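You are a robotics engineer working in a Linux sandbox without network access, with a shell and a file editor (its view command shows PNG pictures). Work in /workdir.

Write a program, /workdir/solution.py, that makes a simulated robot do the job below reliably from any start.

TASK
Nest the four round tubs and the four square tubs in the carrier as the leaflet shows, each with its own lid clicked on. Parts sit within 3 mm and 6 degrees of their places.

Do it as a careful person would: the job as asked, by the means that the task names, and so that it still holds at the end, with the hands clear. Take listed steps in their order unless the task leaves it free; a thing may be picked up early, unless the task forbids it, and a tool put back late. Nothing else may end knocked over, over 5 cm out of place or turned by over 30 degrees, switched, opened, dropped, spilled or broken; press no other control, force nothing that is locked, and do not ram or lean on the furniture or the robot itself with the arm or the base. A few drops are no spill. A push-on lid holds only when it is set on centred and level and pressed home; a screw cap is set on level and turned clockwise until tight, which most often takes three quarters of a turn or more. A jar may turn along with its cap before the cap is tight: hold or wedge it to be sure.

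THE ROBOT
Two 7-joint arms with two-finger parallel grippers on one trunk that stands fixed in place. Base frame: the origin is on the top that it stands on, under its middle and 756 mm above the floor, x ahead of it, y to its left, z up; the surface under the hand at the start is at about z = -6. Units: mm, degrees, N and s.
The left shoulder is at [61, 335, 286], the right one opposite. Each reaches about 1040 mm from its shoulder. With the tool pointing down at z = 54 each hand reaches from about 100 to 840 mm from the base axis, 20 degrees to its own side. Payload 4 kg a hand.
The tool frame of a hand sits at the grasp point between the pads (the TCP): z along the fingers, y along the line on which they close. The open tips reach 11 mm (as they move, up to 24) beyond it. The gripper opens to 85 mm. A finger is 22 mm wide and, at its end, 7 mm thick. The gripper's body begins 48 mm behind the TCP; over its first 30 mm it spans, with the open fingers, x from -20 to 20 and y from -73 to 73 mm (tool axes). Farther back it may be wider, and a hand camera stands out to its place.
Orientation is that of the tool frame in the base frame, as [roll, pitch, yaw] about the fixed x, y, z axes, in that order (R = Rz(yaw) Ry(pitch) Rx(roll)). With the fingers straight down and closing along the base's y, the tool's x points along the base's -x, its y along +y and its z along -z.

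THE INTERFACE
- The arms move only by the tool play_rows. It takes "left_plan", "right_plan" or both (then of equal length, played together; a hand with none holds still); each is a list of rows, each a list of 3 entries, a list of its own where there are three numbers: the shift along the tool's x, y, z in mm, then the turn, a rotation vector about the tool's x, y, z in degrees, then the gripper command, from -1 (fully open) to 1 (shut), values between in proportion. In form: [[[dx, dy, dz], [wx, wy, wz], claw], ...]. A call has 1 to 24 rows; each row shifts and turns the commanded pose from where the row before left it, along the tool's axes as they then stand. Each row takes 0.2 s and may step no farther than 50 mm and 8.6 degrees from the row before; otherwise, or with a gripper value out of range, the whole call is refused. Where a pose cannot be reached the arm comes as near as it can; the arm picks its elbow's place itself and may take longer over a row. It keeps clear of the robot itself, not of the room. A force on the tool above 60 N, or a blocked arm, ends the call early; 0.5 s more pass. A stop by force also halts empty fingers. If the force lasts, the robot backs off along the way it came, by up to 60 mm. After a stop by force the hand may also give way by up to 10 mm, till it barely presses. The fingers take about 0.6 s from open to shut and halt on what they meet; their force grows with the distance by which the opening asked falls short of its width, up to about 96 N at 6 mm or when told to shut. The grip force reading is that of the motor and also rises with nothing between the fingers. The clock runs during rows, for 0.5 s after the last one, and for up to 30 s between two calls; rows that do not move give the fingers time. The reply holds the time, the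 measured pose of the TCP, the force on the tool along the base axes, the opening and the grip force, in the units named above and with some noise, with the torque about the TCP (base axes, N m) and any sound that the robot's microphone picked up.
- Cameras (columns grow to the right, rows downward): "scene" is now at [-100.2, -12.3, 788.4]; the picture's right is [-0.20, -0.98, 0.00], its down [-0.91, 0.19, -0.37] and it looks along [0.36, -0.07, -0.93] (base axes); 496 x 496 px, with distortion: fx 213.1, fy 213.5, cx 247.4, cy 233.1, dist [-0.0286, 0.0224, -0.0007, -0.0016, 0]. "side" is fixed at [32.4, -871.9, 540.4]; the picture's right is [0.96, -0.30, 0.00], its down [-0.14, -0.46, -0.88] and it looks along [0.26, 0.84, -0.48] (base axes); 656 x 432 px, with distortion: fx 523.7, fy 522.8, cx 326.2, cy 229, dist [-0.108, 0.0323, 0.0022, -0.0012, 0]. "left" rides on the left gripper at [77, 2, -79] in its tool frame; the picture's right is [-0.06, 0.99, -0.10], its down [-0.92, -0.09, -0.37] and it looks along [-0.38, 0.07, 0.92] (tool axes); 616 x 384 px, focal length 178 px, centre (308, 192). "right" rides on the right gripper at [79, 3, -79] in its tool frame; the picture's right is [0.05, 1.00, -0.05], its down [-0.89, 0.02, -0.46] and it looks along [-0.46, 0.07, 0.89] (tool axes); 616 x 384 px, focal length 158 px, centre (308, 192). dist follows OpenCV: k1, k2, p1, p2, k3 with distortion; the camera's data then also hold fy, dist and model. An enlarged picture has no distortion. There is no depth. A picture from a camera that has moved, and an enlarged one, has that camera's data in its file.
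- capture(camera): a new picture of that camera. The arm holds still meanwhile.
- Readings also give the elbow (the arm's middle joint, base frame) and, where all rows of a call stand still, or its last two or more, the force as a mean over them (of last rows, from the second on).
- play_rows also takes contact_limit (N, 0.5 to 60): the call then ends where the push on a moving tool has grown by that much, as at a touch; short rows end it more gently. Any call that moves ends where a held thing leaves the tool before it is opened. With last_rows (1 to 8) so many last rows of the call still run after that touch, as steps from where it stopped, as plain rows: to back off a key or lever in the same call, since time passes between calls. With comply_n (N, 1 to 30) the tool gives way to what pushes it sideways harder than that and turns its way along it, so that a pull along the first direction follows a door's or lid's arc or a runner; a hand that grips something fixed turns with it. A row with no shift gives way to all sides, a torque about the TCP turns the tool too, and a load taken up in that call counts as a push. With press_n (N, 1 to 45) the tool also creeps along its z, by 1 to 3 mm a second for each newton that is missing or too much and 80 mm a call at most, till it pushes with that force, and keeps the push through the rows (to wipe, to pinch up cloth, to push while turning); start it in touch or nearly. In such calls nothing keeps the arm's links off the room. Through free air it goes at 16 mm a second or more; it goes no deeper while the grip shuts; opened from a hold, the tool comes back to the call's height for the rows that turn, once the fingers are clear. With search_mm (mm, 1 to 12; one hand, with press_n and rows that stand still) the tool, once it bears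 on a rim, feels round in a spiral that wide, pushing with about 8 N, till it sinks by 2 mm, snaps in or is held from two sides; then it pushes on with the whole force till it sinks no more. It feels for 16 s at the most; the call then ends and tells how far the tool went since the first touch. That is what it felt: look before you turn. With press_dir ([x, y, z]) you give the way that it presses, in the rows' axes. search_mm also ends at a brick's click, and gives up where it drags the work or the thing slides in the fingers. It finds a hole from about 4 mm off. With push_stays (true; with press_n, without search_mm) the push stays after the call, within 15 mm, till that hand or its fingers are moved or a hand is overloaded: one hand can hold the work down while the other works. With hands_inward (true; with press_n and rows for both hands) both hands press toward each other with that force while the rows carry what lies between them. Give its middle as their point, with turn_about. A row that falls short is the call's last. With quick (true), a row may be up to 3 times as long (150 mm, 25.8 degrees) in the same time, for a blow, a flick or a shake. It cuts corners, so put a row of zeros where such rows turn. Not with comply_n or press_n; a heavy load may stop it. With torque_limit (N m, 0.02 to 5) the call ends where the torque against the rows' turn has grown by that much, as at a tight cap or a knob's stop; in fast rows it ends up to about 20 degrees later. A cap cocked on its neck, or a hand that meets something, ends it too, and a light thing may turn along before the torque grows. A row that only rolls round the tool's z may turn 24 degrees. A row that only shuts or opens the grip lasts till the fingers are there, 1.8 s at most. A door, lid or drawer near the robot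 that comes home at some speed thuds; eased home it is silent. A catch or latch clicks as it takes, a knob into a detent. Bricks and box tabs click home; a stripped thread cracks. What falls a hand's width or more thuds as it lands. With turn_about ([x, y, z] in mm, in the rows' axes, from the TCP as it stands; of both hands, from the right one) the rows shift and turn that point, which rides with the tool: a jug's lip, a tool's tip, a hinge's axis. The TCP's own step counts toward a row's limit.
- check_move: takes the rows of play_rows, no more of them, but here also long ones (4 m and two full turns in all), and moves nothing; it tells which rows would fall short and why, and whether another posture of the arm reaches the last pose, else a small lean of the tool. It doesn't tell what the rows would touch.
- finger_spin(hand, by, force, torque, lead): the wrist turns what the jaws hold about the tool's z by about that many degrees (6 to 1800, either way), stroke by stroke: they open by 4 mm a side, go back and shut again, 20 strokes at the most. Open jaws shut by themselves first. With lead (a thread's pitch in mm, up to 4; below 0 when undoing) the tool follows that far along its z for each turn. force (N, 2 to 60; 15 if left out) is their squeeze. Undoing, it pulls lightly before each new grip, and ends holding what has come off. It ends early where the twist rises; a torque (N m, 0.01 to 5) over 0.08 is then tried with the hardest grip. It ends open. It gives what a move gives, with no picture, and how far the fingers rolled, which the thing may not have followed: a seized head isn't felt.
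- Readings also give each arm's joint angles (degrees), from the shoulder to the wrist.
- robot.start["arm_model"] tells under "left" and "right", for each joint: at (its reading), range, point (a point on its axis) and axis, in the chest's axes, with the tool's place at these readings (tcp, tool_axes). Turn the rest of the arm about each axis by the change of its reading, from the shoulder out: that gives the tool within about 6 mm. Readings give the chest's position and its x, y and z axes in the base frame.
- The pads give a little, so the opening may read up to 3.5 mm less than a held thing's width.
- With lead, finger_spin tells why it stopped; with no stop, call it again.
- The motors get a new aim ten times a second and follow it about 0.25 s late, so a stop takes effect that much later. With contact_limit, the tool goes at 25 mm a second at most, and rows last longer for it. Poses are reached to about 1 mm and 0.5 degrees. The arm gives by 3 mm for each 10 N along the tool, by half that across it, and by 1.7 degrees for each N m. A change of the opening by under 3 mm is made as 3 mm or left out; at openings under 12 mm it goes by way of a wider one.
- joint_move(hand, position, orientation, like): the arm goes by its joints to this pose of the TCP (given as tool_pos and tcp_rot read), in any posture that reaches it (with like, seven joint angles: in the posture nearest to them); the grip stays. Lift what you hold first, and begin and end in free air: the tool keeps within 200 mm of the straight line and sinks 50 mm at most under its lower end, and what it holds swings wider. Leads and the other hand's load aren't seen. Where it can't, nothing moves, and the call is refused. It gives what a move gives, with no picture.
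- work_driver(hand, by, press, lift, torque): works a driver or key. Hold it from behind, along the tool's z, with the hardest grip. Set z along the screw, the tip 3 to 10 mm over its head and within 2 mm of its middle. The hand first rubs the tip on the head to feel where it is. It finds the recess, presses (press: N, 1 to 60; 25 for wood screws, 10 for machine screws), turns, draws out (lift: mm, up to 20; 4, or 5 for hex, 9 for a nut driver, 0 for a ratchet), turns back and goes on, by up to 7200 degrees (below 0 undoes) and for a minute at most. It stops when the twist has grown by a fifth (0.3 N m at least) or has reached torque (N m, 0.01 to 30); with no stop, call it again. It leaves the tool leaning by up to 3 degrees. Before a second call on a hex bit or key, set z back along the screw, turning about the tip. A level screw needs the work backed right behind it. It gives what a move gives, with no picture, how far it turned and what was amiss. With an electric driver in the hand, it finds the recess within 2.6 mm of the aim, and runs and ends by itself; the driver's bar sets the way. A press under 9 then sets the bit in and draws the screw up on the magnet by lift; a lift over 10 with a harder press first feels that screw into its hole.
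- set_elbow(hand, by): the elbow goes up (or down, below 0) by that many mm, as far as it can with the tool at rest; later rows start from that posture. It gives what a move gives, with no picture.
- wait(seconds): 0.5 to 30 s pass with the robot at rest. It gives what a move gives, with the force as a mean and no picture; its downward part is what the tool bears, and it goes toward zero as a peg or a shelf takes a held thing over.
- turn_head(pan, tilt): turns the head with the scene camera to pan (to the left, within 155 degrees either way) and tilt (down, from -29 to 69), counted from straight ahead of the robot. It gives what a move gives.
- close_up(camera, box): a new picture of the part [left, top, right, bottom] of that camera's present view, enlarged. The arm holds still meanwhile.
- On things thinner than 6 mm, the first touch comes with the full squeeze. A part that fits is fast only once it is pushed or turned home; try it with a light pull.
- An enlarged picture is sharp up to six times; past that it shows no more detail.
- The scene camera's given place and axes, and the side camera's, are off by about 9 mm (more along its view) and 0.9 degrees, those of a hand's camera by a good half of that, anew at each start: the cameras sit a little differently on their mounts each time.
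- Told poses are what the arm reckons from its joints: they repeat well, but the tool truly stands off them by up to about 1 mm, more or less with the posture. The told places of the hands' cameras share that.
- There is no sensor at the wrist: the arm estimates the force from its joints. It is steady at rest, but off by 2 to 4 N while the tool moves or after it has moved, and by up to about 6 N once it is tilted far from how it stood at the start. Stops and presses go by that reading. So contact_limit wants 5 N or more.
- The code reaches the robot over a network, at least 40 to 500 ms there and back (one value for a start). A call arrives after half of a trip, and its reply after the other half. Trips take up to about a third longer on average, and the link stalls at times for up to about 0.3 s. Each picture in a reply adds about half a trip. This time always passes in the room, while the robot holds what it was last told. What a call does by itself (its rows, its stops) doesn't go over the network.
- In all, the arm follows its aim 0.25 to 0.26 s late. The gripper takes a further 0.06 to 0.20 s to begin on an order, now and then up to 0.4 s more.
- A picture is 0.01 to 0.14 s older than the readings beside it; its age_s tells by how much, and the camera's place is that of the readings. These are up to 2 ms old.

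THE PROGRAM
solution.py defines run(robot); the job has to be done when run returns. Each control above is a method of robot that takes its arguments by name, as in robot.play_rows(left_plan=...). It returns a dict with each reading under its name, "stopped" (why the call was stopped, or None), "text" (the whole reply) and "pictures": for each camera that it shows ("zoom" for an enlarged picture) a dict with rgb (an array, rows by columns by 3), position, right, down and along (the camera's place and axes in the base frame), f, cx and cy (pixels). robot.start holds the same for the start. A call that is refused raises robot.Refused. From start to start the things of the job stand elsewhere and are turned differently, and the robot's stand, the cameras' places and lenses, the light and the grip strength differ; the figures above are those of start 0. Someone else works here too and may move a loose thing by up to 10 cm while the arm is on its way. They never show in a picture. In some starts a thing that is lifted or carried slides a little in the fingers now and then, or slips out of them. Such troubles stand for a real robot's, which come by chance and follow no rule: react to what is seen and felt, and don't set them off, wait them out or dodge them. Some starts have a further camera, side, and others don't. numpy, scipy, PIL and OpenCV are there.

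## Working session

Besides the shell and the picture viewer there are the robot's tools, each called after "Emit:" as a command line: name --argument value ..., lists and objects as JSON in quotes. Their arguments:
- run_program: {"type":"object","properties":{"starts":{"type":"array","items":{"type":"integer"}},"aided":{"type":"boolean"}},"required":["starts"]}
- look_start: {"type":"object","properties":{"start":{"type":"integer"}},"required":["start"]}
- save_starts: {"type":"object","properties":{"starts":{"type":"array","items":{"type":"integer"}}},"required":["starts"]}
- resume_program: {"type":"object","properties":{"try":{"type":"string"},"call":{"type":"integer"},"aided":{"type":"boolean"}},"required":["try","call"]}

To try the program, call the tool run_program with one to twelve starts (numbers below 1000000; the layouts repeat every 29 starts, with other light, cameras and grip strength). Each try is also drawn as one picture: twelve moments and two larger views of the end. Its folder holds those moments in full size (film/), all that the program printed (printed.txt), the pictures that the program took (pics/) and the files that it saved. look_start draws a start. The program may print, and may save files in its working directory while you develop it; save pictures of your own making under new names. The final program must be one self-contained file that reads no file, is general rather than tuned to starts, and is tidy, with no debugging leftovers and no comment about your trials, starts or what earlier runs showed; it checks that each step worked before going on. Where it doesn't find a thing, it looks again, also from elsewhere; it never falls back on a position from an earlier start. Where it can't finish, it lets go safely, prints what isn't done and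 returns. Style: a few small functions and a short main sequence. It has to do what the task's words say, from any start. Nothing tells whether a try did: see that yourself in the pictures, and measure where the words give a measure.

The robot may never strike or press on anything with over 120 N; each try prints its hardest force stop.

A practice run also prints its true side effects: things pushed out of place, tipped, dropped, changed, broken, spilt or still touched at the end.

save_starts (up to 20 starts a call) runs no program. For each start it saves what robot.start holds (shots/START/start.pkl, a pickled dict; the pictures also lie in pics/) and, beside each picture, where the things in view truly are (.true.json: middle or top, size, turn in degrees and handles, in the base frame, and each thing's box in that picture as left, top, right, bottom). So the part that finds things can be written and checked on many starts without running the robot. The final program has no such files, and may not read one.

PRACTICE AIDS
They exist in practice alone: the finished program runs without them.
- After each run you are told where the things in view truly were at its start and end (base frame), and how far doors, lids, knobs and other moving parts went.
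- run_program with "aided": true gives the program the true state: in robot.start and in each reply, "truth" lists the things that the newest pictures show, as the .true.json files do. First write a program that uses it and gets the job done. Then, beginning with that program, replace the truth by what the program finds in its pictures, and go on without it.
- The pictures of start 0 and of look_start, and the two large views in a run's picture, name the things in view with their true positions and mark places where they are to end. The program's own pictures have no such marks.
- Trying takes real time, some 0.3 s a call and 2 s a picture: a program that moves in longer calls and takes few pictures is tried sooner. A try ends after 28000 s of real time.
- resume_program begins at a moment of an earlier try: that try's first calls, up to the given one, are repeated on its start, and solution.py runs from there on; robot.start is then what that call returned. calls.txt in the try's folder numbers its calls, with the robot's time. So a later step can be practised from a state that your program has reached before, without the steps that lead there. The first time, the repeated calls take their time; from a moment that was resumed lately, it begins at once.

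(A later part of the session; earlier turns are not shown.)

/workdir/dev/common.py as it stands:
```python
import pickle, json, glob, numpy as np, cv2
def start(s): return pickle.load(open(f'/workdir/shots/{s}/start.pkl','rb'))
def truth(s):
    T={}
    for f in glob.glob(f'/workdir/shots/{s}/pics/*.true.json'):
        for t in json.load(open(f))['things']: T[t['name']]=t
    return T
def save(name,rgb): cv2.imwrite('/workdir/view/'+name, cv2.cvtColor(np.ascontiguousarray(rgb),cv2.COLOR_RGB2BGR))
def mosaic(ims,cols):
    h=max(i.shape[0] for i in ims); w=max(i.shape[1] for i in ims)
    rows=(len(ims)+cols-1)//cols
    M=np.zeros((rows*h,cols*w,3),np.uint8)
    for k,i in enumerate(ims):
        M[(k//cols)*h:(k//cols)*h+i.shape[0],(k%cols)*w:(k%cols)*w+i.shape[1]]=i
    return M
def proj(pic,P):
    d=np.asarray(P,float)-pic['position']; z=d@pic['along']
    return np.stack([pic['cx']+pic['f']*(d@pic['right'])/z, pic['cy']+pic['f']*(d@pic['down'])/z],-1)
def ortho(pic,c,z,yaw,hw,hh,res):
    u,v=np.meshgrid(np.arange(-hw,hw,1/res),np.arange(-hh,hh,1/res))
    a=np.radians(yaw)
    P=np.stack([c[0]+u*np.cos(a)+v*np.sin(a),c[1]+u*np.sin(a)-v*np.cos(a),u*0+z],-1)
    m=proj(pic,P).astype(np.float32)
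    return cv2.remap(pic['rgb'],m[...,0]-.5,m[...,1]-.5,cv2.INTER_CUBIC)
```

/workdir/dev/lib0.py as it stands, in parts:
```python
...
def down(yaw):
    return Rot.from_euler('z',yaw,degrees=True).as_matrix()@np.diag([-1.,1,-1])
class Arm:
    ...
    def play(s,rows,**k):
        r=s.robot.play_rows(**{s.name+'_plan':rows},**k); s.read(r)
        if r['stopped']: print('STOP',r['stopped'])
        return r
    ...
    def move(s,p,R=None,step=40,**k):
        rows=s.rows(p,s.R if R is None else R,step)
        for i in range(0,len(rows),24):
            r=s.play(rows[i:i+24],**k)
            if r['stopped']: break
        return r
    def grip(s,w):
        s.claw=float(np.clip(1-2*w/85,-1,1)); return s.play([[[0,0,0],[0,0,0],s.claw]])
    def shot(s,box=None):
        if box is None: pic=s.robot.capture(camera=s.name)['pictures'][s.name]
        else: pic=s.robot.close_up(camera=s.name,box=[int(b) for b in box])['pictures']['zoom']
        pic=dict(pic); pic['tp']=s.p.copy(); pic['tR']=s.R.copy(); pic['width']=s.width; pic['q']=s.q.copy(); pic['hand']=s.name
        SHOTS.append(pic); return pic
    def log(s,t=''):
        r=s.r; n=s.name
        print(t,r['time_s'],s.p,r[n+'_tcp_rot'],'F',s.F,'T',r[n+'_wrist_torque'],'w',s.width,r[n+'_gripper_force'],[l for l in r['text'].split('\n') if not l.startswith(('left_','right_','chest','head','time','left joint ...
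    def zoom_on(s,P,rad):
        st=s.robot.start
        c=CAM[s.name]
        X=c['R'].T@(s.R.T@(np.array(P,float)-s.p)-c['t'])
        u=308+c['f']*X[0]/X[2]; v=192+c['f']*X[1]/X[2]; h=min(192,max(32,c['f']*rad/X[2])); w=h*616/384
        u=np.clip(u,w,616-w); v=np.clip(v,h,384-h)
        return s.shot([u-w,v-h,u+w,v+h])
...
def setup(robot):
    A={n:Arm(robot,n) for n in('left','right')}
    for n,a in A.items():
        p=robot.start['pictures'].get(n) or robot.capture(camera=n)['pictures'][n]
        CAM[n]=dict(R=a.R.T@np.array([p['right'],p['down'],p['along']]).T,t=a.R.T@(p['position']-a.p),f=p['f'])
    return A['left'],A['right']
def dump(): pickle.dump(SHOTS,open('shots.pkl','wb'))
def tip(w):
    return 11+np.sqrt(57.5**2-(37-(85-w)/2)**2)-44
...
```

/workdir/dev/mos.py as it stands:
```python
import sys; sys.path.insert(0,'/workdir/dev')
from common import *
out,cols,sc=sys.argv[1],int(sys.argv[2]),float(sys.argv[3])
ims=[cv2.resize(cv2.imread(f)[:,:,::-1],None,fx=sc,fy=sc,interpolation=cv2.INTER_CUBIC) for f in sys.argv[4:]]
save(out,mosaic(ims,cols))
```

Emit:
run_program --starts '[9]' --aided true

```text
start 9: the program ran to its end; ended at 132 s after 89 calls; force stops 0; side effects: none; picture: runs/005_start9/film.png
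truly, at the start (base frame, mm): tub carrier middle [276.0, 31.0, 2.0], turned -116.0 degrees; tiny round tub middle [325.0, 432.0, 24.0], turned 21.0 degrees; small round tub middle [215.0, 258.0, 34.0], turned 97.0 degrees; medium round tub middle [336.0, 240.0, 43.0], turned 166.0 degrees; large round tub middle [422.0, 275.0, 52.0], turned -174.0 degrees; tiny square tub middle [196.0, 406.0, 24.0], turned 95.0 degrees; small square tub middle [235.0, -200.0, 34.0], turned 27.0 degrees; medium square tub middle [351.0, -170.0, 43.0], turned 98.0 degrees; large square tub middle [454.0, -142.0, 52.0], turned -68.0 degrees; tiny round lid middle [389.0, -356.0, 22.0], turned -50.0 degrees; small round lid middle [210.0, 337.0, 22.0], turned 63.0 degrees; medium round lid middle [365.0, -281.0, 22.0], turned 11.0 degrees; large round lid middle [479.0, -281.0, 22.0], turned -23.0 degrees; tiny square lid middle [283.0, -363.0, 22.0], turned -3.0 degrees; small square lid middle [270.0, -284.0, 22.0], turned 106.0 degrees; medium square lid middle [306.0, 354.0, 22.0], turned -90.0 degrees
truly, at the end (base frame, mm): tub carrier middle [276.0, 31.0, 2.0], turned -116.0 degrees; tiny round tub middle [325.0, 432.0, 24.0], turned 26.0 degrees; small round tub middle [215.0, 258.0, 34.0], turned 97.0 degrees; medium round tub middle [338.0, 240.0, 43.0], turned 165.0 degrees; large round tub middle [423.0, 275.0, 52.0], turned -174.0 degrees; tiny square tub middle [196.0, 406.0, 24.0], turned 95.0 degrees; small square tub middle [235.0, -200.0, 34.0], turned 27.0 degrees; medium square tub middle [351.0, -170.0, 43.0], turned 98.0 degrees; large square tub middle [454.0, -142.0, 52.0], turned -68.0 degrees; tiny round lid middle [389.0, -356.0, 22.0], turned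 -50.0 degrees; small round lid middle [210.0, 337.0, 22.0], turned 63.0 degrees; medium round lid middle [365.0, -281.0, 22.0], turned 11.0 degrees; large round lid middle [479.0, -281.0, 22.0], turned -23.0 degrees; tiny square lid middle [283.0, -363.0, 22.0], turned -3.0 degrees; small square lid middle [270.0, -284.0, 22.0], turned 106.0 degrees; medium square lid middle [306.0, 354.0, 22.0], turned -90.0 degrees
 80.2  61.5] [180.0, -0.1, 179.9] F [ 1.1 -2.3 -0.8] T [0.35, 0.23, 0.01] w 35.1 0.0 []
   truth [([338.0, 240.0, 43.0], 165.0, 0, [12.0, 74.0])]
small round tub pre 28.7 69.1 [215.2 258.1 219.7] [-180.0, -0.1, 180.0] F [ 1.4 -2.5 -1.4] T [0.34, 0.16, 0.0] w 18.5 0.1 []
down 73.7 [215.3 258.6 140.1] [-180.0, -0.1, 180.0] F [ 2.  -4.3 -0.2] T [0.68, 0.16, 0.18] w 18.5 0.1 ['left hand out of reach, approached as far as the arm can: row 1 (row 1: joint 4 at its end (1 is at the shoulder); short by 35.0 mm and 0.0 degrees)']
open 75.2 [215.3 258.6 140.1] [-180.0, -0.1, 180.0] F [ 1.9 -4.2 -0.2] T [0.68, 0.14, 0.19] w 43.2 0.2 []
open 76.3 [215.3 258.6 140.1] [-180.0, -0.1, 180.0] F [ 1.9 -4.2 -0.3] T [0.68, 0.14, 0.19] w 43.2 0.1 []
lift 78.3 [214.2 258.3 229.6] [-180.0, 0.0, 180.0] F [ 2.2 -3.4 -2.2] T [0.62, 0.43, 0.04] w 43.2 0.0 []
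   truth [([215.0, 258.0, 34.0], 97.0, 0, [12.0, 56.0])]
over 81.5 [300.1  80.  229.7] [-180.0, -0.1, 180.0] F [ 0.5 -0.1 -0.9] T [0.01, 0.14, 0.11] w 43.2 0.1 []
   truth [([215.0, 258.0, 34.0], 97.0, 0, [12.0, 56.0])]
set 56.8 90.0 [300.1  80.8  51.3] [179.9, 0.2, -180.0] F [ 0.2 -4.3 -1.5] T [0.58, 0.06, -0.09] w 43.2 0.1 []
   truth [([215.0, 258.0, 34.0], 97.0, 0, [12.0, 56.0])]
rel 92.6 [300.2  80.7  51.7] [179.9, 0.3, -180.0] F [ 0.2 -4.3 -1.5] T [0.57, 0.06, -0.09] w 18.5 0.0 []
   truth [([215.0, 258.0, 34.0], 97.0, 0, [12.0, 56.0])]
tiny round tub pre 10.6 102.9 [325.1 432.  221.2] [180.0, -0.2, -179.9] F [ 1.2 -3.9 -1.2] T [0.51, 0.19, 0.04] w 0.0 54.6 []
down 107.1 [324.5 432.5  51.3] [-179.7, 0.0, -179.9] F [ 0.2 -2.3  0.5] T [0.37, 0.07, 0.09] w 0.0 54.6 []
open 109.0 [325.1 432.4  52.4] [-179.8, 0.1, 179.6] F [-0.7 -3.   4.6] T [0.49, -0.14, 0.01] w 24.7 0.0 []
open 110.1 [325.1 432.4  52.4] [-179.8, 0.1, 179.6] F [-0.7 -3.   4.5] T [0.49, -0.15, 0.02] w 24.7 0.0 []
lift 113.3 [323.7 431.4 229.4] [-179.9, 0.2, 179.6] F [-1.2 -1.7 -0.2] T [0.26, -0.12, -0.06] w 24.4 0.2 []
   truth [([325.0, 432.0, 24.0], 26.0, 0, [12.0, 37.0])]
over 117.9 [301.7  80.6 229.6] [-179.9, 0.2, -179.9] F [ 0.1 -2.4 -2.8] T [0.54, 0.14, 0.12] w 24.4 0.1 []
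   truth [([325.0, 432.0, 24.0], 26.0, 0, [12.0, 37.0])]
set 41.0 126.3 [299.5  80.3  35.6] [-180.0, -0.1, 179.7] F [ 1.  -2.  -0.1] T [0.31, 0.15, 0.04] w 24.4 0.0 []
   truth [([325.0, 432.0, 24.0], 26.0, 0, [12.0, 37.0])]
rel 128.7 [299.6  80.2  35.7] [-180.0, -0.1, 179.7] F [ 0.8 -1.8  0.1] T [0.29, 0.13, 0.05] w 0.0 56.0 []
   truth [([325.0, 432.0, 24.0], 26.0, 0, [12.0, 37.0])]
```

```bash
cd /workdir; head -26 runs/005_start9/printed.txt; python3 dev/mos.py a.png 3 1.0 $(ls runs/005_start9/pics/*zoom*.png | sed -n '1,3p;10,12p')
```

```text
obs 2.2 [339.3 -59.9 190.4] [125.2, 0.1, 180.0] F [2.7 1.1 0.6] T [-0.03, 0.35, 0.0] w 85.3 0.1 []
large round tub pre 61.9 6.8 [422.4 275.4 219.7] [179.9, 0.1, 180.0] F [ 0.9 -3.7 -1.4] T [0.66, 0.03, 0.04] w 52.5 0.1 []
down 11.1 [421.3 274.4  97. ] [180.0, 0.0, 179.9] F [-0.5 -2.2  0.8] T [0.28, -0.13, -0.08] w 52.5 0.0 []
open 13.1 [422.1 274.1  98.2] [179.9, 0.2, 179.9] F [ 0.3 -2.   3.4] T [0.28, 0.06, -0.2] w 76.4 0.0 []
open 14.1 [422.1 274.1  98.3] [179.9, 0.2, 179.9] F [ 0.3 -1.9  3.3] T [0.28, 0.07, -0.19] w 76.4 0.1 []
lift 16.8 [421.8 276.  228.6] [179.9, 0.0, 180.0] F [ 0.6 -3.  -1.2] T [0.45, 0.19, -0.13] w 78.5 0.0 []
   truth [([423.0, 275.0, 52.0], -174.0, 0, [12.0, 93.0])]
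over 20.2 [300.2  79.9 230.5] [-179.9, 0.1, -179.9] F [ 1.3 -1.6 -1. ] T [0.27, 0.2, 0.04] w 78.5 0.1 []
   truth [([423.0, 275.0, 52.0], -174.0, 0, [12.0, 93.0])]
set 78.6 28.5 [299.6  79.7  73.5] [180.0, 0.1, 179.8] F [ 0.5 -2.2 -0.3] T [0.31, 0.01, -0.01] w 78.5 0.1 []
   truth [([423.0, 275.0, 52.0], -174.0, 0, [12.0, 93.0])]
rel 30.9 [299.7  79.7  73.7] [180.0, 0.1, 179.8] F [ 0.5 -2.2 -0.2] T [0.3, 0.0, 0.0] w 52.5 0.1 []
   truth [([423.0, 275.0, 52.0], -174.0, 0, [12.0, 93.0])]
medium round tub pre 45.0 38.0 [336.2 239.8 219.2] [-180.0, -0.2, 179.9] F [ 0.9 -3.5  0. ] T [0.47, 0.12, -0.02] w 35.1 0.0 []
down 42.3 [336.4 240.4  80. ] [179.9, 0.3, 180.0] F [ 1.4 -1.6 -0.4] T [0.26, 0.22, 0.06] w 35.1 0.1 []
open 44.2 [336.7 240.3  80.5] [179.9, 0.3, 180.0] F [ 1.4 -1.7  0.4] T [0.28, 0.2, 0.05] w 59.3 0.1 []
open 45.3 [336.7 240.3  80.5] [179.9, 0.3, 180.0] F [ 1.5 -1.8  0.5] T [0.27, 0.2, 0.06] w 59.3 0.0 []
lift 48.1 [335.3 240.4 230.9] [179.8, 0.5, -179.6] F [ 1.1 -2.4 -2. ] T [0.41, 0.2, -0.12] w 61.1 0.0 []
   truth [([338.0, 240.0, 43.0], 165.0, 0, [12.0, 74.0])]
over 51.1 [299.8  80.6 230.2] [-179.8, -0.1, 180.0] F [ 0.3 -1.  -0.2] T [0.15, 0.19, 0.01] w 61.1 0.1 []
   truth [([338.0, 240.0, 43.0], 165.0, 0, [12.0, 74.0])]
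set 66.4 59.4 [300.5  80.1  61.7] [180.0, -0.2, 179.9] F [ 1.2 -2.4 -0.6] T [0.35, 0.24, 0.02] w 61.1 0.0 []
   truth [([338.0, 240.0, 43.0], 165.0, 0, [12.0, 74.0])]
rel 61.8 [300.5  80.2  61.5] [180.0, -0.1, 179.9] F [ 1.1 -2.3 -0.8] T [0.35, 0.23, 0.01] w 35.1 0.0 []
   truth [([338.0, 240.0, 43.0], 165.0, 0, [12.0, 74.0])]
small round tub pre 28.7 69.1 [215.2 258.1 219.7] [-180.0, -0.1, 180.0] F [ 1.4 -2.5 -1.4] T [0.34, 0.16, 0.0] w 18.5 0.1 []
```

View /workdir/view/a.png

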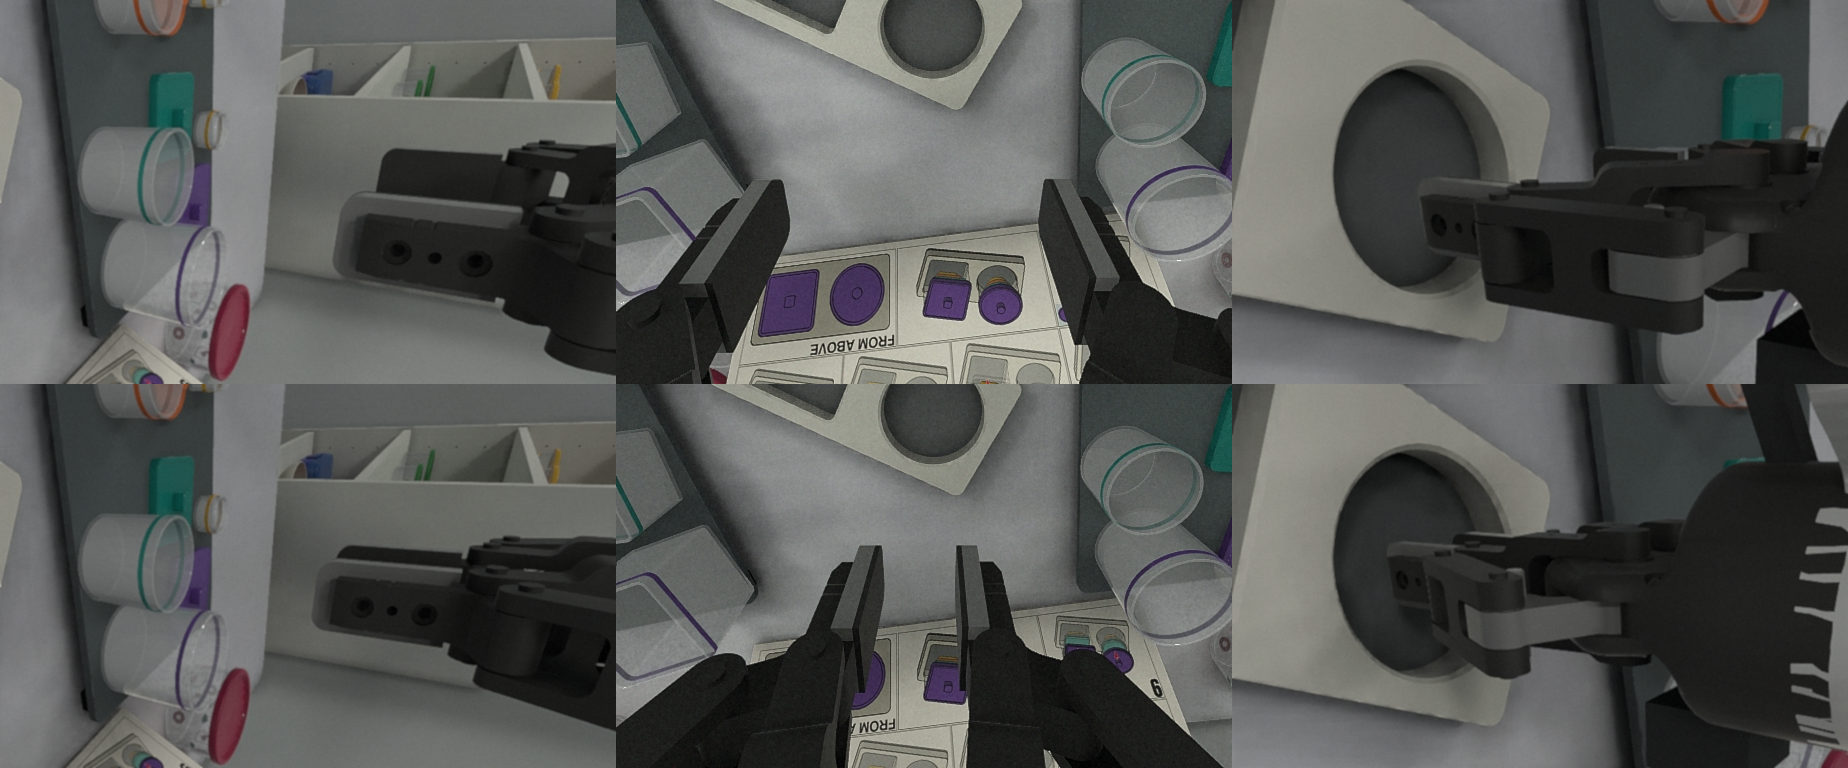

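```bash
cd /workdir; cat > /tmp/e.py <<'E'
def run(robot):
    L,R=setup(robot)
    T={t['name']:t for t in robot.start['truth']}
    def tr(n): print('   truth',[ (t['centre'],t['yaw'],t['tilt'],t['foot_top_z']) for t in L.r['truth'] if t['name']==n], len(L.r['truth']))
    R.move([400,60,170],Rot.from_euler('x',70,degrees=True).as_matrix()@down(0)); R.log('obs')
    R.move([400,110,110],Rot.from_euler('x',70,degrees=True).as_matrix()@down(0)); R.log('obs')
    D=down(90)
    n='medium round tub'; t=T[n]; c=np.array(t['centre']); top=t['foot_top_z'][1]
    L.move([c[0],c[1],220],D); L.grip(42)
    L.move([c[0],c[1],top+30],D); L.move([c[0],c[1],top-12+tip(50)],D,step=10); L.log('in')
    for w in (46,50,54,58,66):
        L.grip(w); L.log('open %d'%w); tr(n)
        if w>=50: R.zoom_on([c[0],c[1],top+15],45)
    L.grip(42); L.move([c[0],c[1],top-28+tip(50)],D,step=10); L.log('in deep')
    for w in (48,52,56):
        L.grip(w); L.log('open %d'%w); tr(n)
    R.zoom_on([c[0],c[1],top+5],45)
    L.move([c[0],c[1],top-13+tip(50)],D,step=3); L.log('lift'); R.zoom_on([c[0],c[1],top+5],45); tr(n)
    L.move([c[0],c[1],top-28+tip(50)],D,step=3); L.grip(40); L.move([c[0],c[1],200],D)
    n='large round tub'; t=T[n]; c=np.array(t['centre']); top=t['foot_top_z'][1]
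    L.move([c[0],c[1],200],D)
    for w in (0,16,30):
        L.grip(w); L.move([c[0],c[1],top-25+tip(w)],D);  L.move([c[0],c[1],top-30+tip(w)],D)
        L.move([c[0],c[1],top-75+tip(w)],D,contact_limit=6,step=2.5); L.log('probe %d depth %.1f'%(w,top-L.p[2]+tip(w))); tr(n)
        R.zoom_on([c[0],c[1],top-10],60)
        L.move([c[0],c[1],top-20+tip(w)],D)
    L.move([c[0],c[1],200],D)
    dump()
E
cat dev/lib0.py /tmp/e.py > solution.py
```

```text
(no output)
```

Emit:
run_program --starts '[9]' --aided true

```text
start 9: the program ran to its end; ended at 65 s after 46 calls; force stops 0; side effects: none; picture: runs/006_start9/film.png
truly, at the start (base frame, mm): tub carrier middle [276.0, 31.0, 2.0], turned -116.0 degrees; tiny round tub middle [325.0, 432.0, 24.0], turned 21.0 degrees; small round tub middle [215.0, 258.0, 34.0], turned 97.0 degrees; medium round tub middle [336.0, 240.0, 43.0], turned 166.0 degrees; large round tub middle [422.0, 275.0, 52.0], turned -174.0 degrees; tiny square tub middle [196.0, 406.0, 24.0], turned 95.0 degrees; small square tub middle [235.0, -200.0, 34.0], turned 27.0 degrees; medium square tub middle [351.0, -170.0, 43.0], turned 98.0 degrees; large square tub middle [454.0, -142.0, 52.0], turned -68.0 degrees; tiny round lid middle [389.0, -356.0, 22.0], turned -50.0 degrees; small round lid middle [210.0, 337.0, 22.0], turned 63.0 degrees; medium round lid middle [365.0, -281.0, 22.0], turned 11.0 degrees; large round lid middle [479.0, -281.0, 22.0], turned -23.0 degrees; tiny square lid middle [283.0, -363.0, 22.0], turned -3.0 degrees; small square lid middle [270.0, -284.0, 22.0], turned 106.0 degrees; medium square lid middle [306.0, 354.0, 22.0], turned -90.0 degrees
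truly, at the end (base frame, mm): tub carrier middle [276.0, 31.0, 2.0], turned -116.0 degrees; tiny round tub middle [325.0, 432.0, 24.0], turned 21.0 degrees; small round tub middle [215.0, 258.0, 34.0], turned 97.0 degrees; medium round tub middle [320.0, 240.0, 43.0], turned 167.0 degrees; large round tub middle [422.0, 275.0, 52.0], turned -172.0 degrees; tiny square tub middle [196.0, 406.0, 24.0], turned 95.0 degrees; small square tub middle [235.0, -200.0, 34.0], turned 27.0 degrees; medium square tub middle [351.0, -170.0, 43.0], turned 98.0 degrees; large square tub middle [454.0, -142.0, 52.0], turned -68.0 degrees; tiny round lid middle [389.0, -356.0, 22.0], turned -50.0 degrees; small round lid middle [210.0, 337.0, 22.0], turned 63.0 degrees; medium round lid middle [365.0, -281.0, 22.0], turned 11.0 degrees; large round lid middle [479.0, -281.0, 22.0], turned -23.0 degrees; tiny square lid middle [283.0, -363.0, 22.0], turned -3.0 degrees; small square lid middle [270.0, -284.0, 22.0], turned 106.0 degrees; medium square lid middle [306.0, 354.0, 22.0], turned -90.0 degrees
 1, [12.0, 76.0])] 16
open 66 21.0 [339.  239.3  90.3] [-178.6, -0.1, -89.9] F [ 1.2 -2.7 -1.2] T [0.32, 0.22, 0.04] w 66.0 0.4 []
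   truth [([331.0, 241.0, 44.0], 167.0, 2, [11.0, 77.0])] 16
in deep 24.4 [333.7 240.3  60.3] [179.1, 0.2, -89.9] F [ 3.5 -2.8 -0.9] T [0.56, 0.57, 0.01] w 42.1 0.0 []
open 48 25.7 [333.7 240.2  60.4] [178.8, 0.2, -90.0] F [ 2.9 -2.2 -0.4] T [0.47, 0.55, 0.03] w 48.1 0.0 []
   truth [([320.0, 240.0, 43.0], 167.0, 0, [12.0, 74.0])] 16
open 52 26.9 [333.7 240.2  60.5] [178.8, 0.2, -90.0] F [ 2.9 -2.2 -0.5] T [0.47, 0.57, 0.03] w 52.0 0.0 []
   truth [([320.0, 240.0, 43.0], 167.0, 0, [12.0, 74.0])] 16
open 56 28.2 [333.7 240.2  60.4] [178.8, 0.2, -90.0] F [ 2.9 -2.2 -0.4] T [0.46, 0.55, 0.02] w 55.9 0.1 []
   truth [([320.0, 240.0, 43.0], 167.0, 0, [12.0, 74.0])] 16
lift 31.2 [336.4 240.6  82.3] [179.9, -0.2, -90.0] F [ 2.4 -2.4 -0.7] T [0.32, 0.38, -0.14] w 55.9 0.1 []
   truth [([320.0, 240.0, 43.0], 167.0, 0, [12.0, 74.0])] 16
STOP stopped in row 14 (left hand): the force on the tool changed by as much as was asked; the commanded pose now lies on the row's line, as far along as the tool got
probe 0 depth 57.4 46.2 [422.  276.2  59.8] [179.9, 0.3, -90.0] F [-0.6 -1.8  0.6] T [0.33, -0.13, 0.01] w 0.0 65.5 ["stopped in row 14 (left hand): the force on the tool changed by as much as was asked; the commanded pose now lies on the row's line, as far along as the tool got"]
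   truth [([422.0, 275.0, 52.0], -172.0, 0, [12.0, 93.0])] 16
STOP stopped in row 9 (left hand): the force on the tool changed by as much as was asked; the commanded pose now lies on the row's line, as far along as the tool got
probe 16 depth 46.2 54.2 [422.1 274.1  71.2] [180.0, 0.3, -90.0] F [ 1.  -1.2 -0.1] T [0.21, 0.29, 0.07] w 16.1 0.1 ["stopped in row 9 (left hand): the force on the tool changed by as much as was asked; the commanded pose now lies on the row's line, as far along as the tool got"]
   truth [([422.0, 275.0, 52.0], -172.0, 0, [12.0, 93.0])] 16
STOP stopped in row 9 (left hand): the force on the tool changed by as much as was asked; the commanded pose now lies on the row's line, as far along as the tool got
probe 30 depth 43.6 61.9 [422.3 274.9  73.1] [-179.9, 0.1, -90.0] F [ 0.4 -2.7 -1.5] T [0.43, 0.14, 0.02] w 29.9 0.1 ["stopped in row 9 (left hand): the force on the tool changed by as much as was asked; the commanded pose now lies on the row's line, as far along as the tool got"]
   truth [([422.0, 275.0, 52.0], -172.0, 0, [12.0, 93.0])] 16
```

```bash
cd /workdir; head -14 runs/006_start9/printed.txt | cut -c1-250; python3 dev/mos.py a.png 3 1.0 $(ls runs/006_start9/pics/*zoom*.png)
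```

```text
obs 2.5 [399.3  59.7 170. ] [110.3, -0.1, 179.9] F [2.8 0.8 0.5] T [0.0, 0.25, 0.01] w 85.3 0.1 []
obs 3.8 [401.3 110.6 109.5] [109.7, -0.1, 179.9] F [3.5 0.6 0.7] T [-0.07, 0.23, 0.26] w 85.3 0.0 []
in 12.1 [339.2 239.5  89.4] [-178.6, 0.0, -89.9] F [-0.1 -1.9 14.2] T [0.47, -0.39, 0.17] w 42.4 1.6 []
open 46 14.3 [339.  239.3  90.1] [-178.5, 0.0, -89.9] F [ 0.8 -2.8 -1.8] T [0.32, 0.13, 0.05] w 46.0 0.1 []
   truth [([337.0, 239.0, 43.0], 167.0, 0, [12.0, 74.0])] 16
open 50 15.6 [338.9 239.3  90.2] [-178.5, -0.1, -89.9] F [ 0.8 -2.7 -1.9] T [0.32, 0.12, 0.04] w 49.9 0.1 []
   truth [([337.0, 239.0, 43.0], 167.0, 0, [12.0, 74.0])] 16
open 54 17.4 [338.8 239.3  90. ] [-178.5, -0.1, -89.9] F [ 0.7 -2.9 -2.5] T [0.32, 0.11, 0.01] w 54.3 0.1 []
   truth [([339.0, 239.0, 43.0], 167.0, 0, [12.0, 75.0])] 16
open 58 19.0 [338.8 239.3  89.8] [-178.5, -0.1, -89.9] F [ 0.7 -2.8 -2.7] T [0.32, 0.11, 0.01] w 58.8 0.1 []
   truth [([339.0, 239.0, 44.0], 167.0, 1, [12.0, 76.0])] 16
open 66 21.0 [339.  239.3  90.3] [-178.6, -0.1, -89.9] F [ 1.2 -2.7 -1.2] T [0.32, 0.22, 0.04] w 66.0 0.4 []
   truth [([331.0, 241.0, 44.0], 167.0, 2, [11.0, 77.0])] 16
in deep 24.4 [333.7 240.3  60.3] [179.1, 0.2, -89.9] F [ 3.5 -2.8 -0.9] T [0.56, 0.57, 0.01] w 42.1 0.0 []
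```

View /workdir/view/a.png

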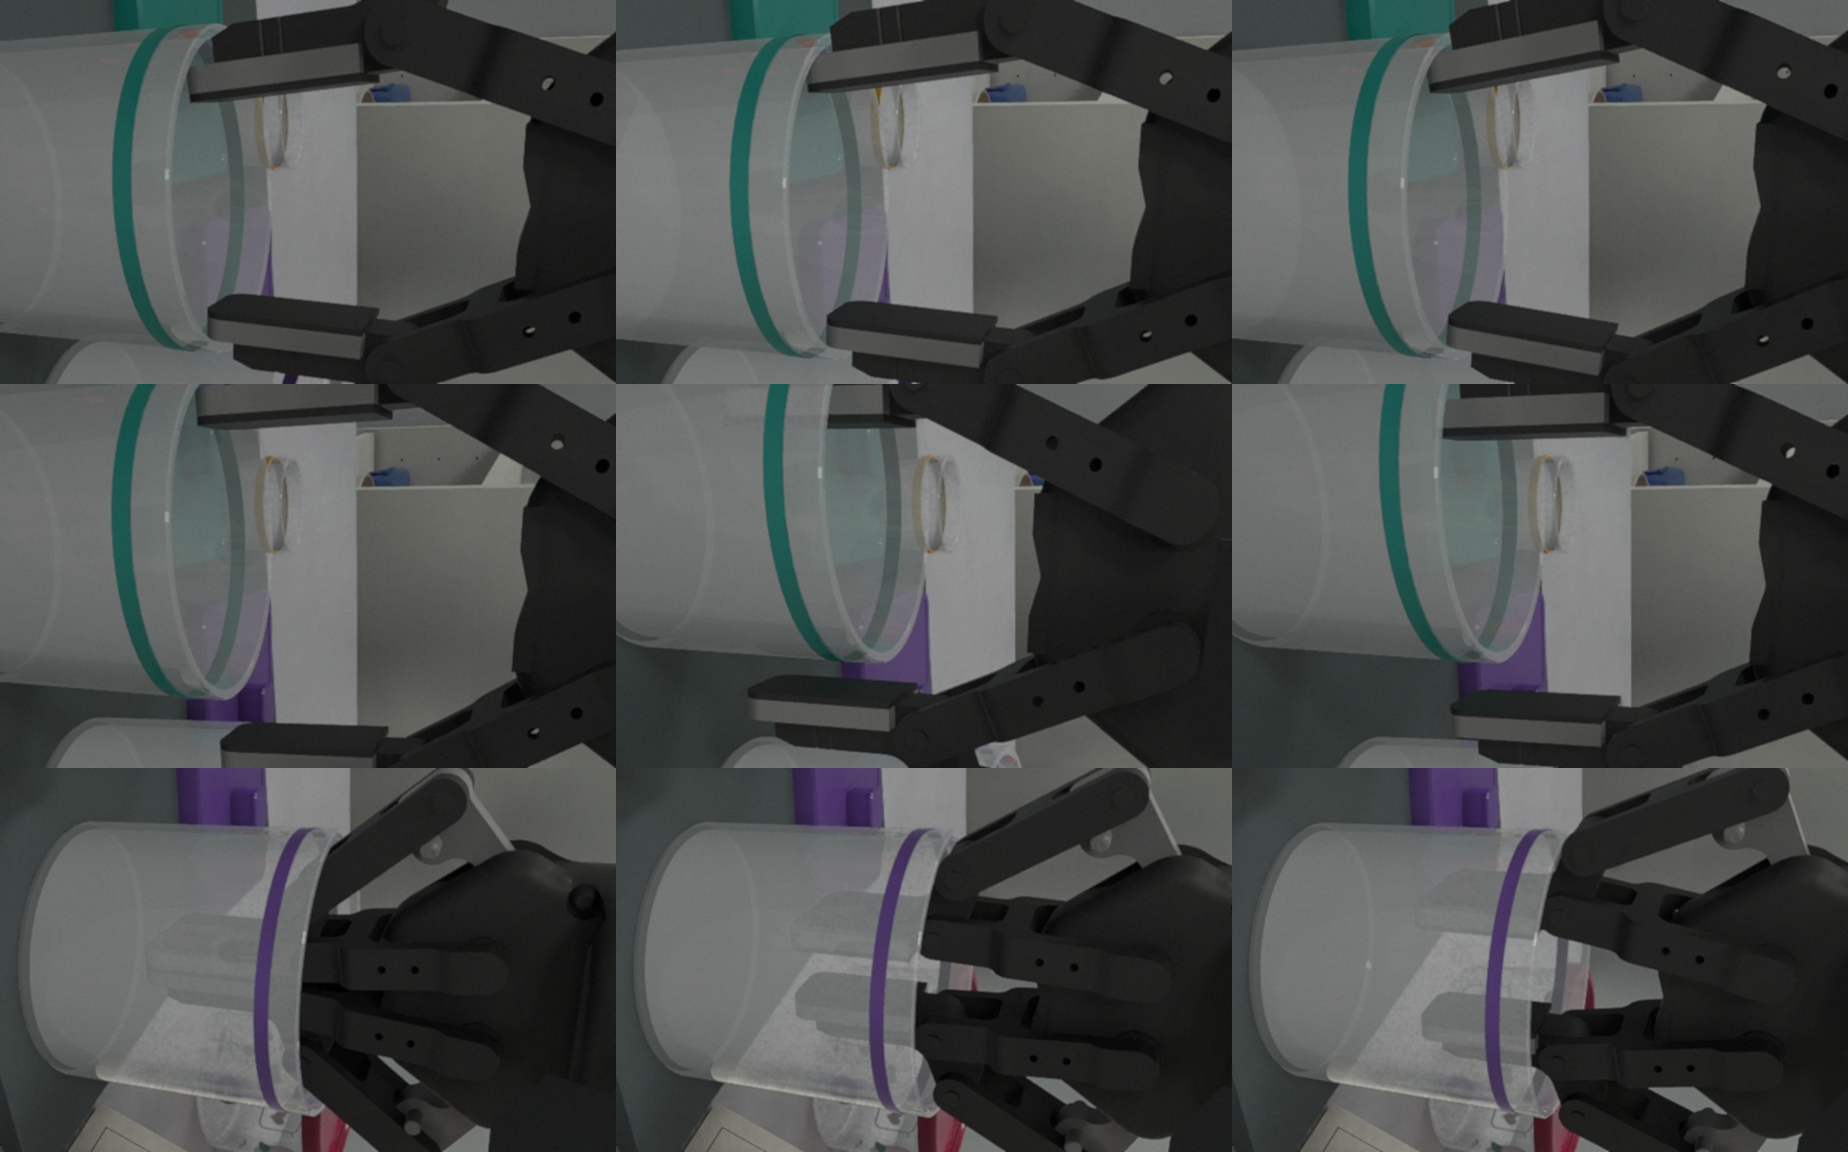

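```bash
cd /workdir
cat > /tmp/e.py <<'E'
def run(robot):
    L,R=setup(robot)
    T={t['name']:t for t in robot.start['truth']}
    def tr(A,n): return [ (t['centre'],t['yaw'],t['tilt']) for t in A.r['truth'] if t['name']==n]
    for A,n in ((L,'large round tub'),(L,'medium round tub'),(L,'tiny round tub'),(R,'large square tub'),(R,'medium square tub')):
        t=T[n]; c=np.array(t['centre']); top=t['foot_top_z'][1]
        D=down(0 if 'round' in n else (t['yaw']+45)%90-45)
        ri=t['size'][0]/2-2.5
        wc=(2*np.sqrt(ri**2-6.5**2) if 'round' in n else 2*ri)-27
        print(n,'wc',wc,c,t['yaw'])
        A.move([c[0],c[1],200],D); A.grip(max(0,wc-8)); A.move([c[0],c[1],top+32],D); A.move([c[0],c[1],top+30],D)
        z=top-14+tip(wc)
        for dw in (-2,1,4,7,10,13):
            if wc+dw<3: continue
            A.move([c[0],c[1],z],D,step=8)
            A.grip(wc+dw); F=A.F.copy()
            A.move([c[0],c[1],z+10],D,step=4)
            print('  dw',dw,'w',A.width,A.r[A.name+'_gripper_force'],F,A.F,tr(A,n))
            A.move([c[0],c[1],z+10],D,step=4)
            A.grip(max(0,wc-8))
        A.move([c[0],c[1],200],D)
E
cat dev/lib0.py /tmp/e.py > solution.py
```

```text
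(no output)
```

Emit:
run_program --starts '[9]' --aided true

```text
start 9: the program ran to its end; ended at 233 s after 170 calls; force stops 0; side effects: none; picture: runs/007_start9/film.png
truly, at the start (base frame, mm): tub carrier middle [276.0, 31.0, 2.0], turned -116.0 degrees; tiny round tub middle [325.0, 432.0, 24.0], turned 21.0 degrees; small round tub middle [215.0, 258.0, 34.0], turned 97.0 degrees; medium round tub middle [336.0, 240.0, 43.0], turned 166.0 degrees; large round tub middle [422.0, 275.0, 52.0], turned -174.0 degrees; tiny square tub middle [196.0, 406.0, 24.0], turned 95.0 degrees; small square tub middle [235.0, -200.0, 34.0], turned 27.0 degrees; medium square tub middle [351.0, -170.0, 43.0], turned 98.0 degrees; large square tub middle [454.0, -142.0, 52.0], turned -68.0 degrees; tiny round lid middle [389.0, -356.0, 22.0], turned -50.0 degrees; small round lid middle [210.0, 337.0, 22.0], turned 63.0 degrees; medium round lid middle [365.0, -281.0, 22.0], turned 11.0 degrees; large round lid middle [479.0, -281.0, 22.0], turned -23.0 degrees; tiny square lid middle [283.0, -363.0, 22.0], turned -3.0 degrees; small square lid middle [270.0, -284.0, 22.0], turned 106.0 degrees; medium square lid middle [306.0, 354.0, 22.0], turned -90.0 degrees
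truly, at the end (base frame, mm): tub carrier middle [276.0, 31.0, 2.0], turned -116.0 degrees; tiny round tub middle [325.0, 432.0, 24.0], turned 19.0 degrees; small round tub middle [215.0, 258.0, 34.0], turned 97.0 degrees; medium round tub middle [346.0, 239.0, 43.0], turned 163.0 degrees; large round tub middle [422.0, 277.0, 52.0], turned -172.0 degrees; tiny square tub middle [196.0, 406.0, 24.0], turned 95.0 degrees; small square tub middle [235.0, -200.0, 34.0], turned 27.0 degrees; medium square tub middle [355.0, -171.0, 43.0], turned 94.0 degrees; large square tub middle [461.0, -141.0, 52.0], turned -70.0 degrees; tiny round lid middle [389.0, -356.0, 22.0], turned -50.0 degrees; small round lid middle [210.0, 337.0, 22.0], turned 63.0 degrees; medium round lid middle [365.0, -281.0, 22.0], turned 11.0 degrees; large round lid middle [479.0, -281.0, 22.0], turned -23.0 degrees; tiny square lid middle [283.0, -363.0, 22.0], turned -3.0 degrees; small square lid middle [270.0, -284.0, 22.0], turned 106.0 degrees; medium square lid middle [306.0, 354.0, 22.0], turned -90.0 degrees
]
  dw 7 w 59.3 0.0 [ 1.6 -3.   0. ] [ 2.3 -3.  -3.2] [([423.0, 274.0, 61.0], -172.0, 1)]
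  dw 10 w 60.3 0.1 [ 1.6 -2.1 -1.1] [ 0.7 -1.1 -3.2] [([422.0, 275.0, 62.0], -172.0, 1)]
  dw 13 w 65.3 0.0 [ 1.8 -0.7  0.2] [ 2.1 -1.4 -2.4] [([421.0, 275.0, 55.0], -172.0, 0)]
medium round tub wc 35.66578013557319 [336. 240.  43.] 166.0
  dw -2 w 33.3 0.2 [ 0.8 -2.6 -0.7] [ 0.9 -2.8 -1.8] [([336.0, 240.0, 43.0], 166.0, 0)]
  dw 1 w 36.4 0.0 [ 1.4 -2.4 -0.6] [ 2.  -2.7 -2.8] [([335.0, 240.0, 43.0], 167.0, 0)]
  dw 4 w 39.3 0.1 [ 1.8 -1.5 -0.8] [ 2.3 -3.1 -2.4] [([336.0, 240.0, 53.0], 167.0, 0)]
  dw 7 w 42.9 0.2 [ 2.3 -4.1 -0.2] [ 1.  -4.2 -2.6] [([336.0, 240.0, 53.0], 166.0, 0)]
  dw 10 w 45.5 0.0 [-0.9 -4.2 -0.2] [-0.4 -3.8 -2.2] [([336.0, 240.0, 53.0], 164.0, 0)]
  dw 13 w 48.1 0.0 [ 0.5 -3.6 -1.4] [ 1.7 -3.  -3. ] [([338.0, 239.0, 53.0], 164.0, 0)]
tiny round tub wc 4.416556144810016 [325. 432.  24.] 21.0
  dw 1 w 4.4 0.1 [ 0.6 -2.6 -1.2] [ 0.4 -3.3 -3.6] [([326.0, 432.0, 34.0], 22.0, 0)]
  dw 4 w 8.1 0.2 [ 0.8 -3.6 -2. ] [ 0.2 -2.4 -3.2] [([325.0, 432.0, 34.0], 19.0, 0)]
  dw 7 w 10.9 0.1 [ 0.2 -1.7  0.9] [-0.6 -0.8 -2.3] [([325.0, 432.0, 34.0], 18.0, 0)]
  dw 10 w 14.8 0.0 [-1.1 -0.8  0.6] [-4.3 -1.8 15. ] [([325.0, 434.0, 24.0], 17.0, 1)]
  dw 13 w 18.5 0.1 [ 0.8 -1.1  1.1] [-0.7 -1.8 -2.2] [([325.0, 432.0, 33.0], 19.0, 1)]
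large square tub wc 53.0 [ 454. -142.   52.] -68.0
  dw -2 w 51.2 0.1 [ 0.1 -0.6 -0.3] [-0.3 -0.1 -0.8] [([454.0, -142.0, 52.0], -68.0, 0)]
  dw 1 w 54.1 0.1 [-0.2  0.1 -0.2] [-0.9  0.3 -2.9] [([455.0, -142.0, 61.0], -68.0, 0)]
  dw 4 w 56.7 0.1 [-0.7 -0.3 -1.3] [-0.4 -0.9 -2. ] [([455.0, -142.0, 64.0], -67.0, 1)]
  dw 7 w 60.8 0.1 [ 0.3 -0.9  0.2] [-0.1 -0.2 -2.1] [([455.0, -142.0, 63.0], -67.0, 0)]
  dw 10 w 63.2 0.1 [ 0.5 -0.5 -0.9] [ 0.2 -0.5 -3. ] [([456.0, -142.0, 62.0], -67.0, 0)]
  dw 13 w 64.7 0.0 [ 0.9  0.3 -0.1] [ 0.5  1.6 -2.7] [([454.0, -142.0, 62.0], -69.0, 1)]
medium square tub wc 37.0 [ 351. -170.   43.] 98.0
  dw -2 w 34.8 0.2 [ 0.3 -0.5  0.4] [ 0.  -0.9 -2.3] [([351.0, -170.0, 43.0], 98.0, 0)]
  dw 1 w 37.7 0.1 [-0.4 -0.6 -1.1] [-0.8 -0.5 -2.5] [([351.0, -170.0, 53.0], 97.0, 1)]
  dw 4 w 41.1 0.1 [ 0.8 -0.6 -1.5] [ 0.  -1.1 -2.2] [([352.0, -170.0, 53.0], 98.0, 1)]
  dw 7 w 44.5 0.0 [ 0.7  0.4 -0.8] [ 0.9  0.8 -2.6] [([352.0, -171.0, 52.0], 99.0, 0)]
  dw 10 w 47.3 0.0 [ 0.7  0.  -0.7] [ 0.6  0.6 -1.5] [([356.0, -170.0, 52.0], 97.0, 0)]
  dw 13 w 49.9 0.0 [ 0.  -0.1 -0.8] [ 0.4  0.4 -1.5] [([358.0, -170.0, 52.0], 97.0, 1)]
```

```bash
cd /workdir; head -14 $(ls -d runs/* | tail -1)/printed.txt | cut -c1-250
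```

```text
large round tub wc 51.93668348746354 [422. 275.  52.] -174.0
  dw -2 w 49.9 0.2 [ 2.3 -2.8 -1.5] [ 2.1 -3.4 -1.6] [([422.0, 275.0, 52.0], -174.0, 0)]
  dw 1 w 52.8 0.0 [ 1.2 -2.6  0.1] [ 1.1 -3.9 -1.5] [([422.0, 275.0, 60.0], -173.0, 0)]
  dw 4 w 55.6 0.1 [ 1.  -2.5  0.4] [ 0.4 -2.9 -1.6] [([422.0, 274.0, 62.0], -172.0, 0)]
  dw 7 w 59.3 0.0 [ 1.6 -3.   0. ] [ 2.3 -3.  -3.2] [([423.0, 274.0, 61.0], -172.0, 1)]
  dw 10 w 60.3 0.1 [ 1.6 -2.1 -1.1] [ 0.7 -1.1 -3.2] [([422.0, 275.0, 62.0], -172.0, 1)]
  dw 13 w 65.3 0.0 [ 1.8 -0.7  0.2] [ 2.1 -1.4 -2.4] [([421.0, 275.0, 55.0], -172.0, 0)]
medium round tub wc 35.66578013557319 [336. 240.  43.] 166.0
  dw -2 w 33.3 0.2 [ 0.8 -2.6 -0.7] [ 0.9 -2.8 -1.8] [([336.0, 240.0, 43.0], 166.0, 0)]
  dw 1 w 36.4 0.0 [ 1.4 -2.4 -0.6] [ 2.  -2.7 -2.8] [([335.0, 240.0, 43.0], 167.0, 0)]
  dw 4 w 39.3 0.1 [ 1.8 -1.5 -0.8] [ 2.3 -3.1 -2.4] [([336.0, 240.0, 53.0], 167.0, 0)]
  dw 7 w 42.9 0.2 [ 2.3 -4.1 -0.2] [ 1.  -4.2 -2.6] [([336.0, 240.0, 53.0], 166.0, 0)]
  dw 10 w 45.5 0.0 [-0.9 -4.2 -0.2] [-0.4 -3.8 -2.2] [([336.0, 240.0, 53.0], 164.0, 0)]
  dw 13 w 48.1 0.0 [ 0.5 -3.6 -1.4] [ 1.7 -3.  -3. ] [([338.0, 239.0, 53.0], 164.0, 0)]
```

```bash
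cd /workdir
sed -i "s/        if box is None: pic=s.robot.capture(camera=s.name)\['pictures'\]\[s.name\]/        r=s.robot.capture(camera=s.name) if box is None else s.robot.close_up(camera=s.name,box=[int(b) for b in box])/; s/        else: pic=s.robot.close_up.*/        pic=dict(list(r['pictures'].values())[0]); pic['truth']=r.get('truth')/" dev/lib0.py
cat > /tmp/e.py <<'E'
def run(robot):
    L,R=setup(robot)
    T={t['name']:t for t in robot.start['truth']}
    def tr(A,n): return [ (t['centre'],t['yaw'],t['tilt'],t['foot_top_z']) for t in A.r['truth'] if t['name']==n]
    W=np.array([300.1,80.4]); floor=-9+4
    park={L:[400,480,250],R:[400,-400,250]}
    C=np.array([276,31,14.])
    for A,B,yaws in((L,R,(-60,0,60,120)),(R,L,(-120,-60,0,60))):
        B.move(park[B],down(0))
        for k,y in enumerate(yaws):
            D=down(y); A.move(C+[0,0,130+40*(k%2)]-D[:,0]*50,D); A.play([[[0,0,0],[0,0,0],-1]]); A.log('cal'); A.zoom_on(C,125)
        A.move(A.p,down(0))
    D=down(0); last=R
    for A,n in ((L,'large round tub'),(L,'medium round tub'),(R,'small round tub'),(L,'tiny round tub')):
        if last is not A: last.move(last.p*[1,1,0]+[0,0,200]); last.move(park[last],D); last=A
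        t=T[n]; c=np.array(t['centre']); top=t['foot_top_z'][1]; h=t['size'][2]
        ri=t['size'][0]/2-2.5; wc=2*np.sqrt(ri**2-6.5**2)-27
        dep=14 if h>50 else 10
        A.move([c[0],c[1],200],D); A.grip(max(0,wc-8)); A.move([c[0],c[1],top+32],D); A.move([c[0],c[1],top+30],D)
        A.move([c[0],c[1],top-dep+tip(wc)],D,step=6); A.grip(wc+4)
        A.move([c[0],c[1],200],step=20); print(n,tr(A,n))
        A.move([W[0]+70,W[1],200],D,step=30)
        zh=max(130,(20 if h>70 else 85)+h-dep+tip(wc))
        A.move([W[0]+70,W[1],zh],D,step=30); print(A.p,tr(A,n))
        A.zoom_on(A.p-[0,0,15],t['size'][0]*0.8); A.zoom_on([W[0],W[1],76],55); A.shot()
        zz=floor+h-dep+tip(wc); zmin=76.3-(51 if h<30 else 43)+tip(wc)
        A.move([W[0],W[1],zh],D); A.move([W[0],W[1],zh-2],D); print(A.p,tr(A,n))
        A.move([W[0],W[1],max(zmin,zz-2)],D,contact_limit=7,step=5); A.log('set %.1f %.1f'%(zz,zmin)); print(tr(A,n))
        A.grip(max(0,wc-6)); A.move([W[0],W[1],130],step=15); print(tr(A,n))
        floor+=2.5
    for A,n in ((R,'tiny round lid'),(R,'small round lid'),(R,'medium round lid'),(R,'large round lid')):
        if last is not A: last.move(last.p*[1,1,0]+[0,0,200]); last.move(park[last],D); last=A
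        t=T[n]; c=np.array(t['centre']); top=t['foot_top_z'][1]
        A.move([c[0],c[1],150],D); A.grip(32); A.move([c[0],c[1],top+32],D); A.move([c[0],c[1],top+30],D)
        A.move([c[0],c[1],top-8+tip(16)],D,step=6); A.grip(10); A.log(n)
        A.move([c[0],c[1],150],step=20)
        A.move([W[0]+70,W[1],150],D,step=30); A.move([W[0]+70,W[1],130],D,step=30)
        A.zoom_on(A.p-[0,0,25],t['size'][0]*0.8); A.zoom_on([W[0],W[1],76],55); pic=A.shot()
        tub=[t for t in pic['truth'] if t['name']==n.replace('lid','tub')][0]; print(tub)
        c=tub['centre']; zz=tub['foot_top_z'][1]+21-8+tip(16)
        A.move([c[0],c[1],125],D); A.move([c[0],c[1],123],D); print(A.p,tr(A,n))
        A.move([c[0],c[1],zz+3],D,contact_limit=7,step=5); A.log('above %.1f'%zz); print(tr(A,n))
        A.move([c[0],c[1],zz-12],D,contact_limit=6,step=2); A.log('set'); print(tr(A,n))
        A.grip(22); A.move(A.p+[0,0,14]); print(tr(A,n)); A.grip(0)
        A.move(A.p-[0,0,14],contact_limit=6,step=2); A.log('touch')
        for k in range(8):
            r=A.play([[[0,0,1.5],[0,0,0],1]]); A.log('press'); print(tr(A,n))
            if 'click' in r['text'] or A.F[2]>40: break
        A.move([c[0],c[1],130],D); print(tr(A,n)); A.move([W[0]+70,W[1],130],D); A.zoom_on([W[0],W[1],76],55); A.shot()
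    dump()
E
cat dev/lib0.py /tmp/e.py > solution.py
```

```text
(no output)
```

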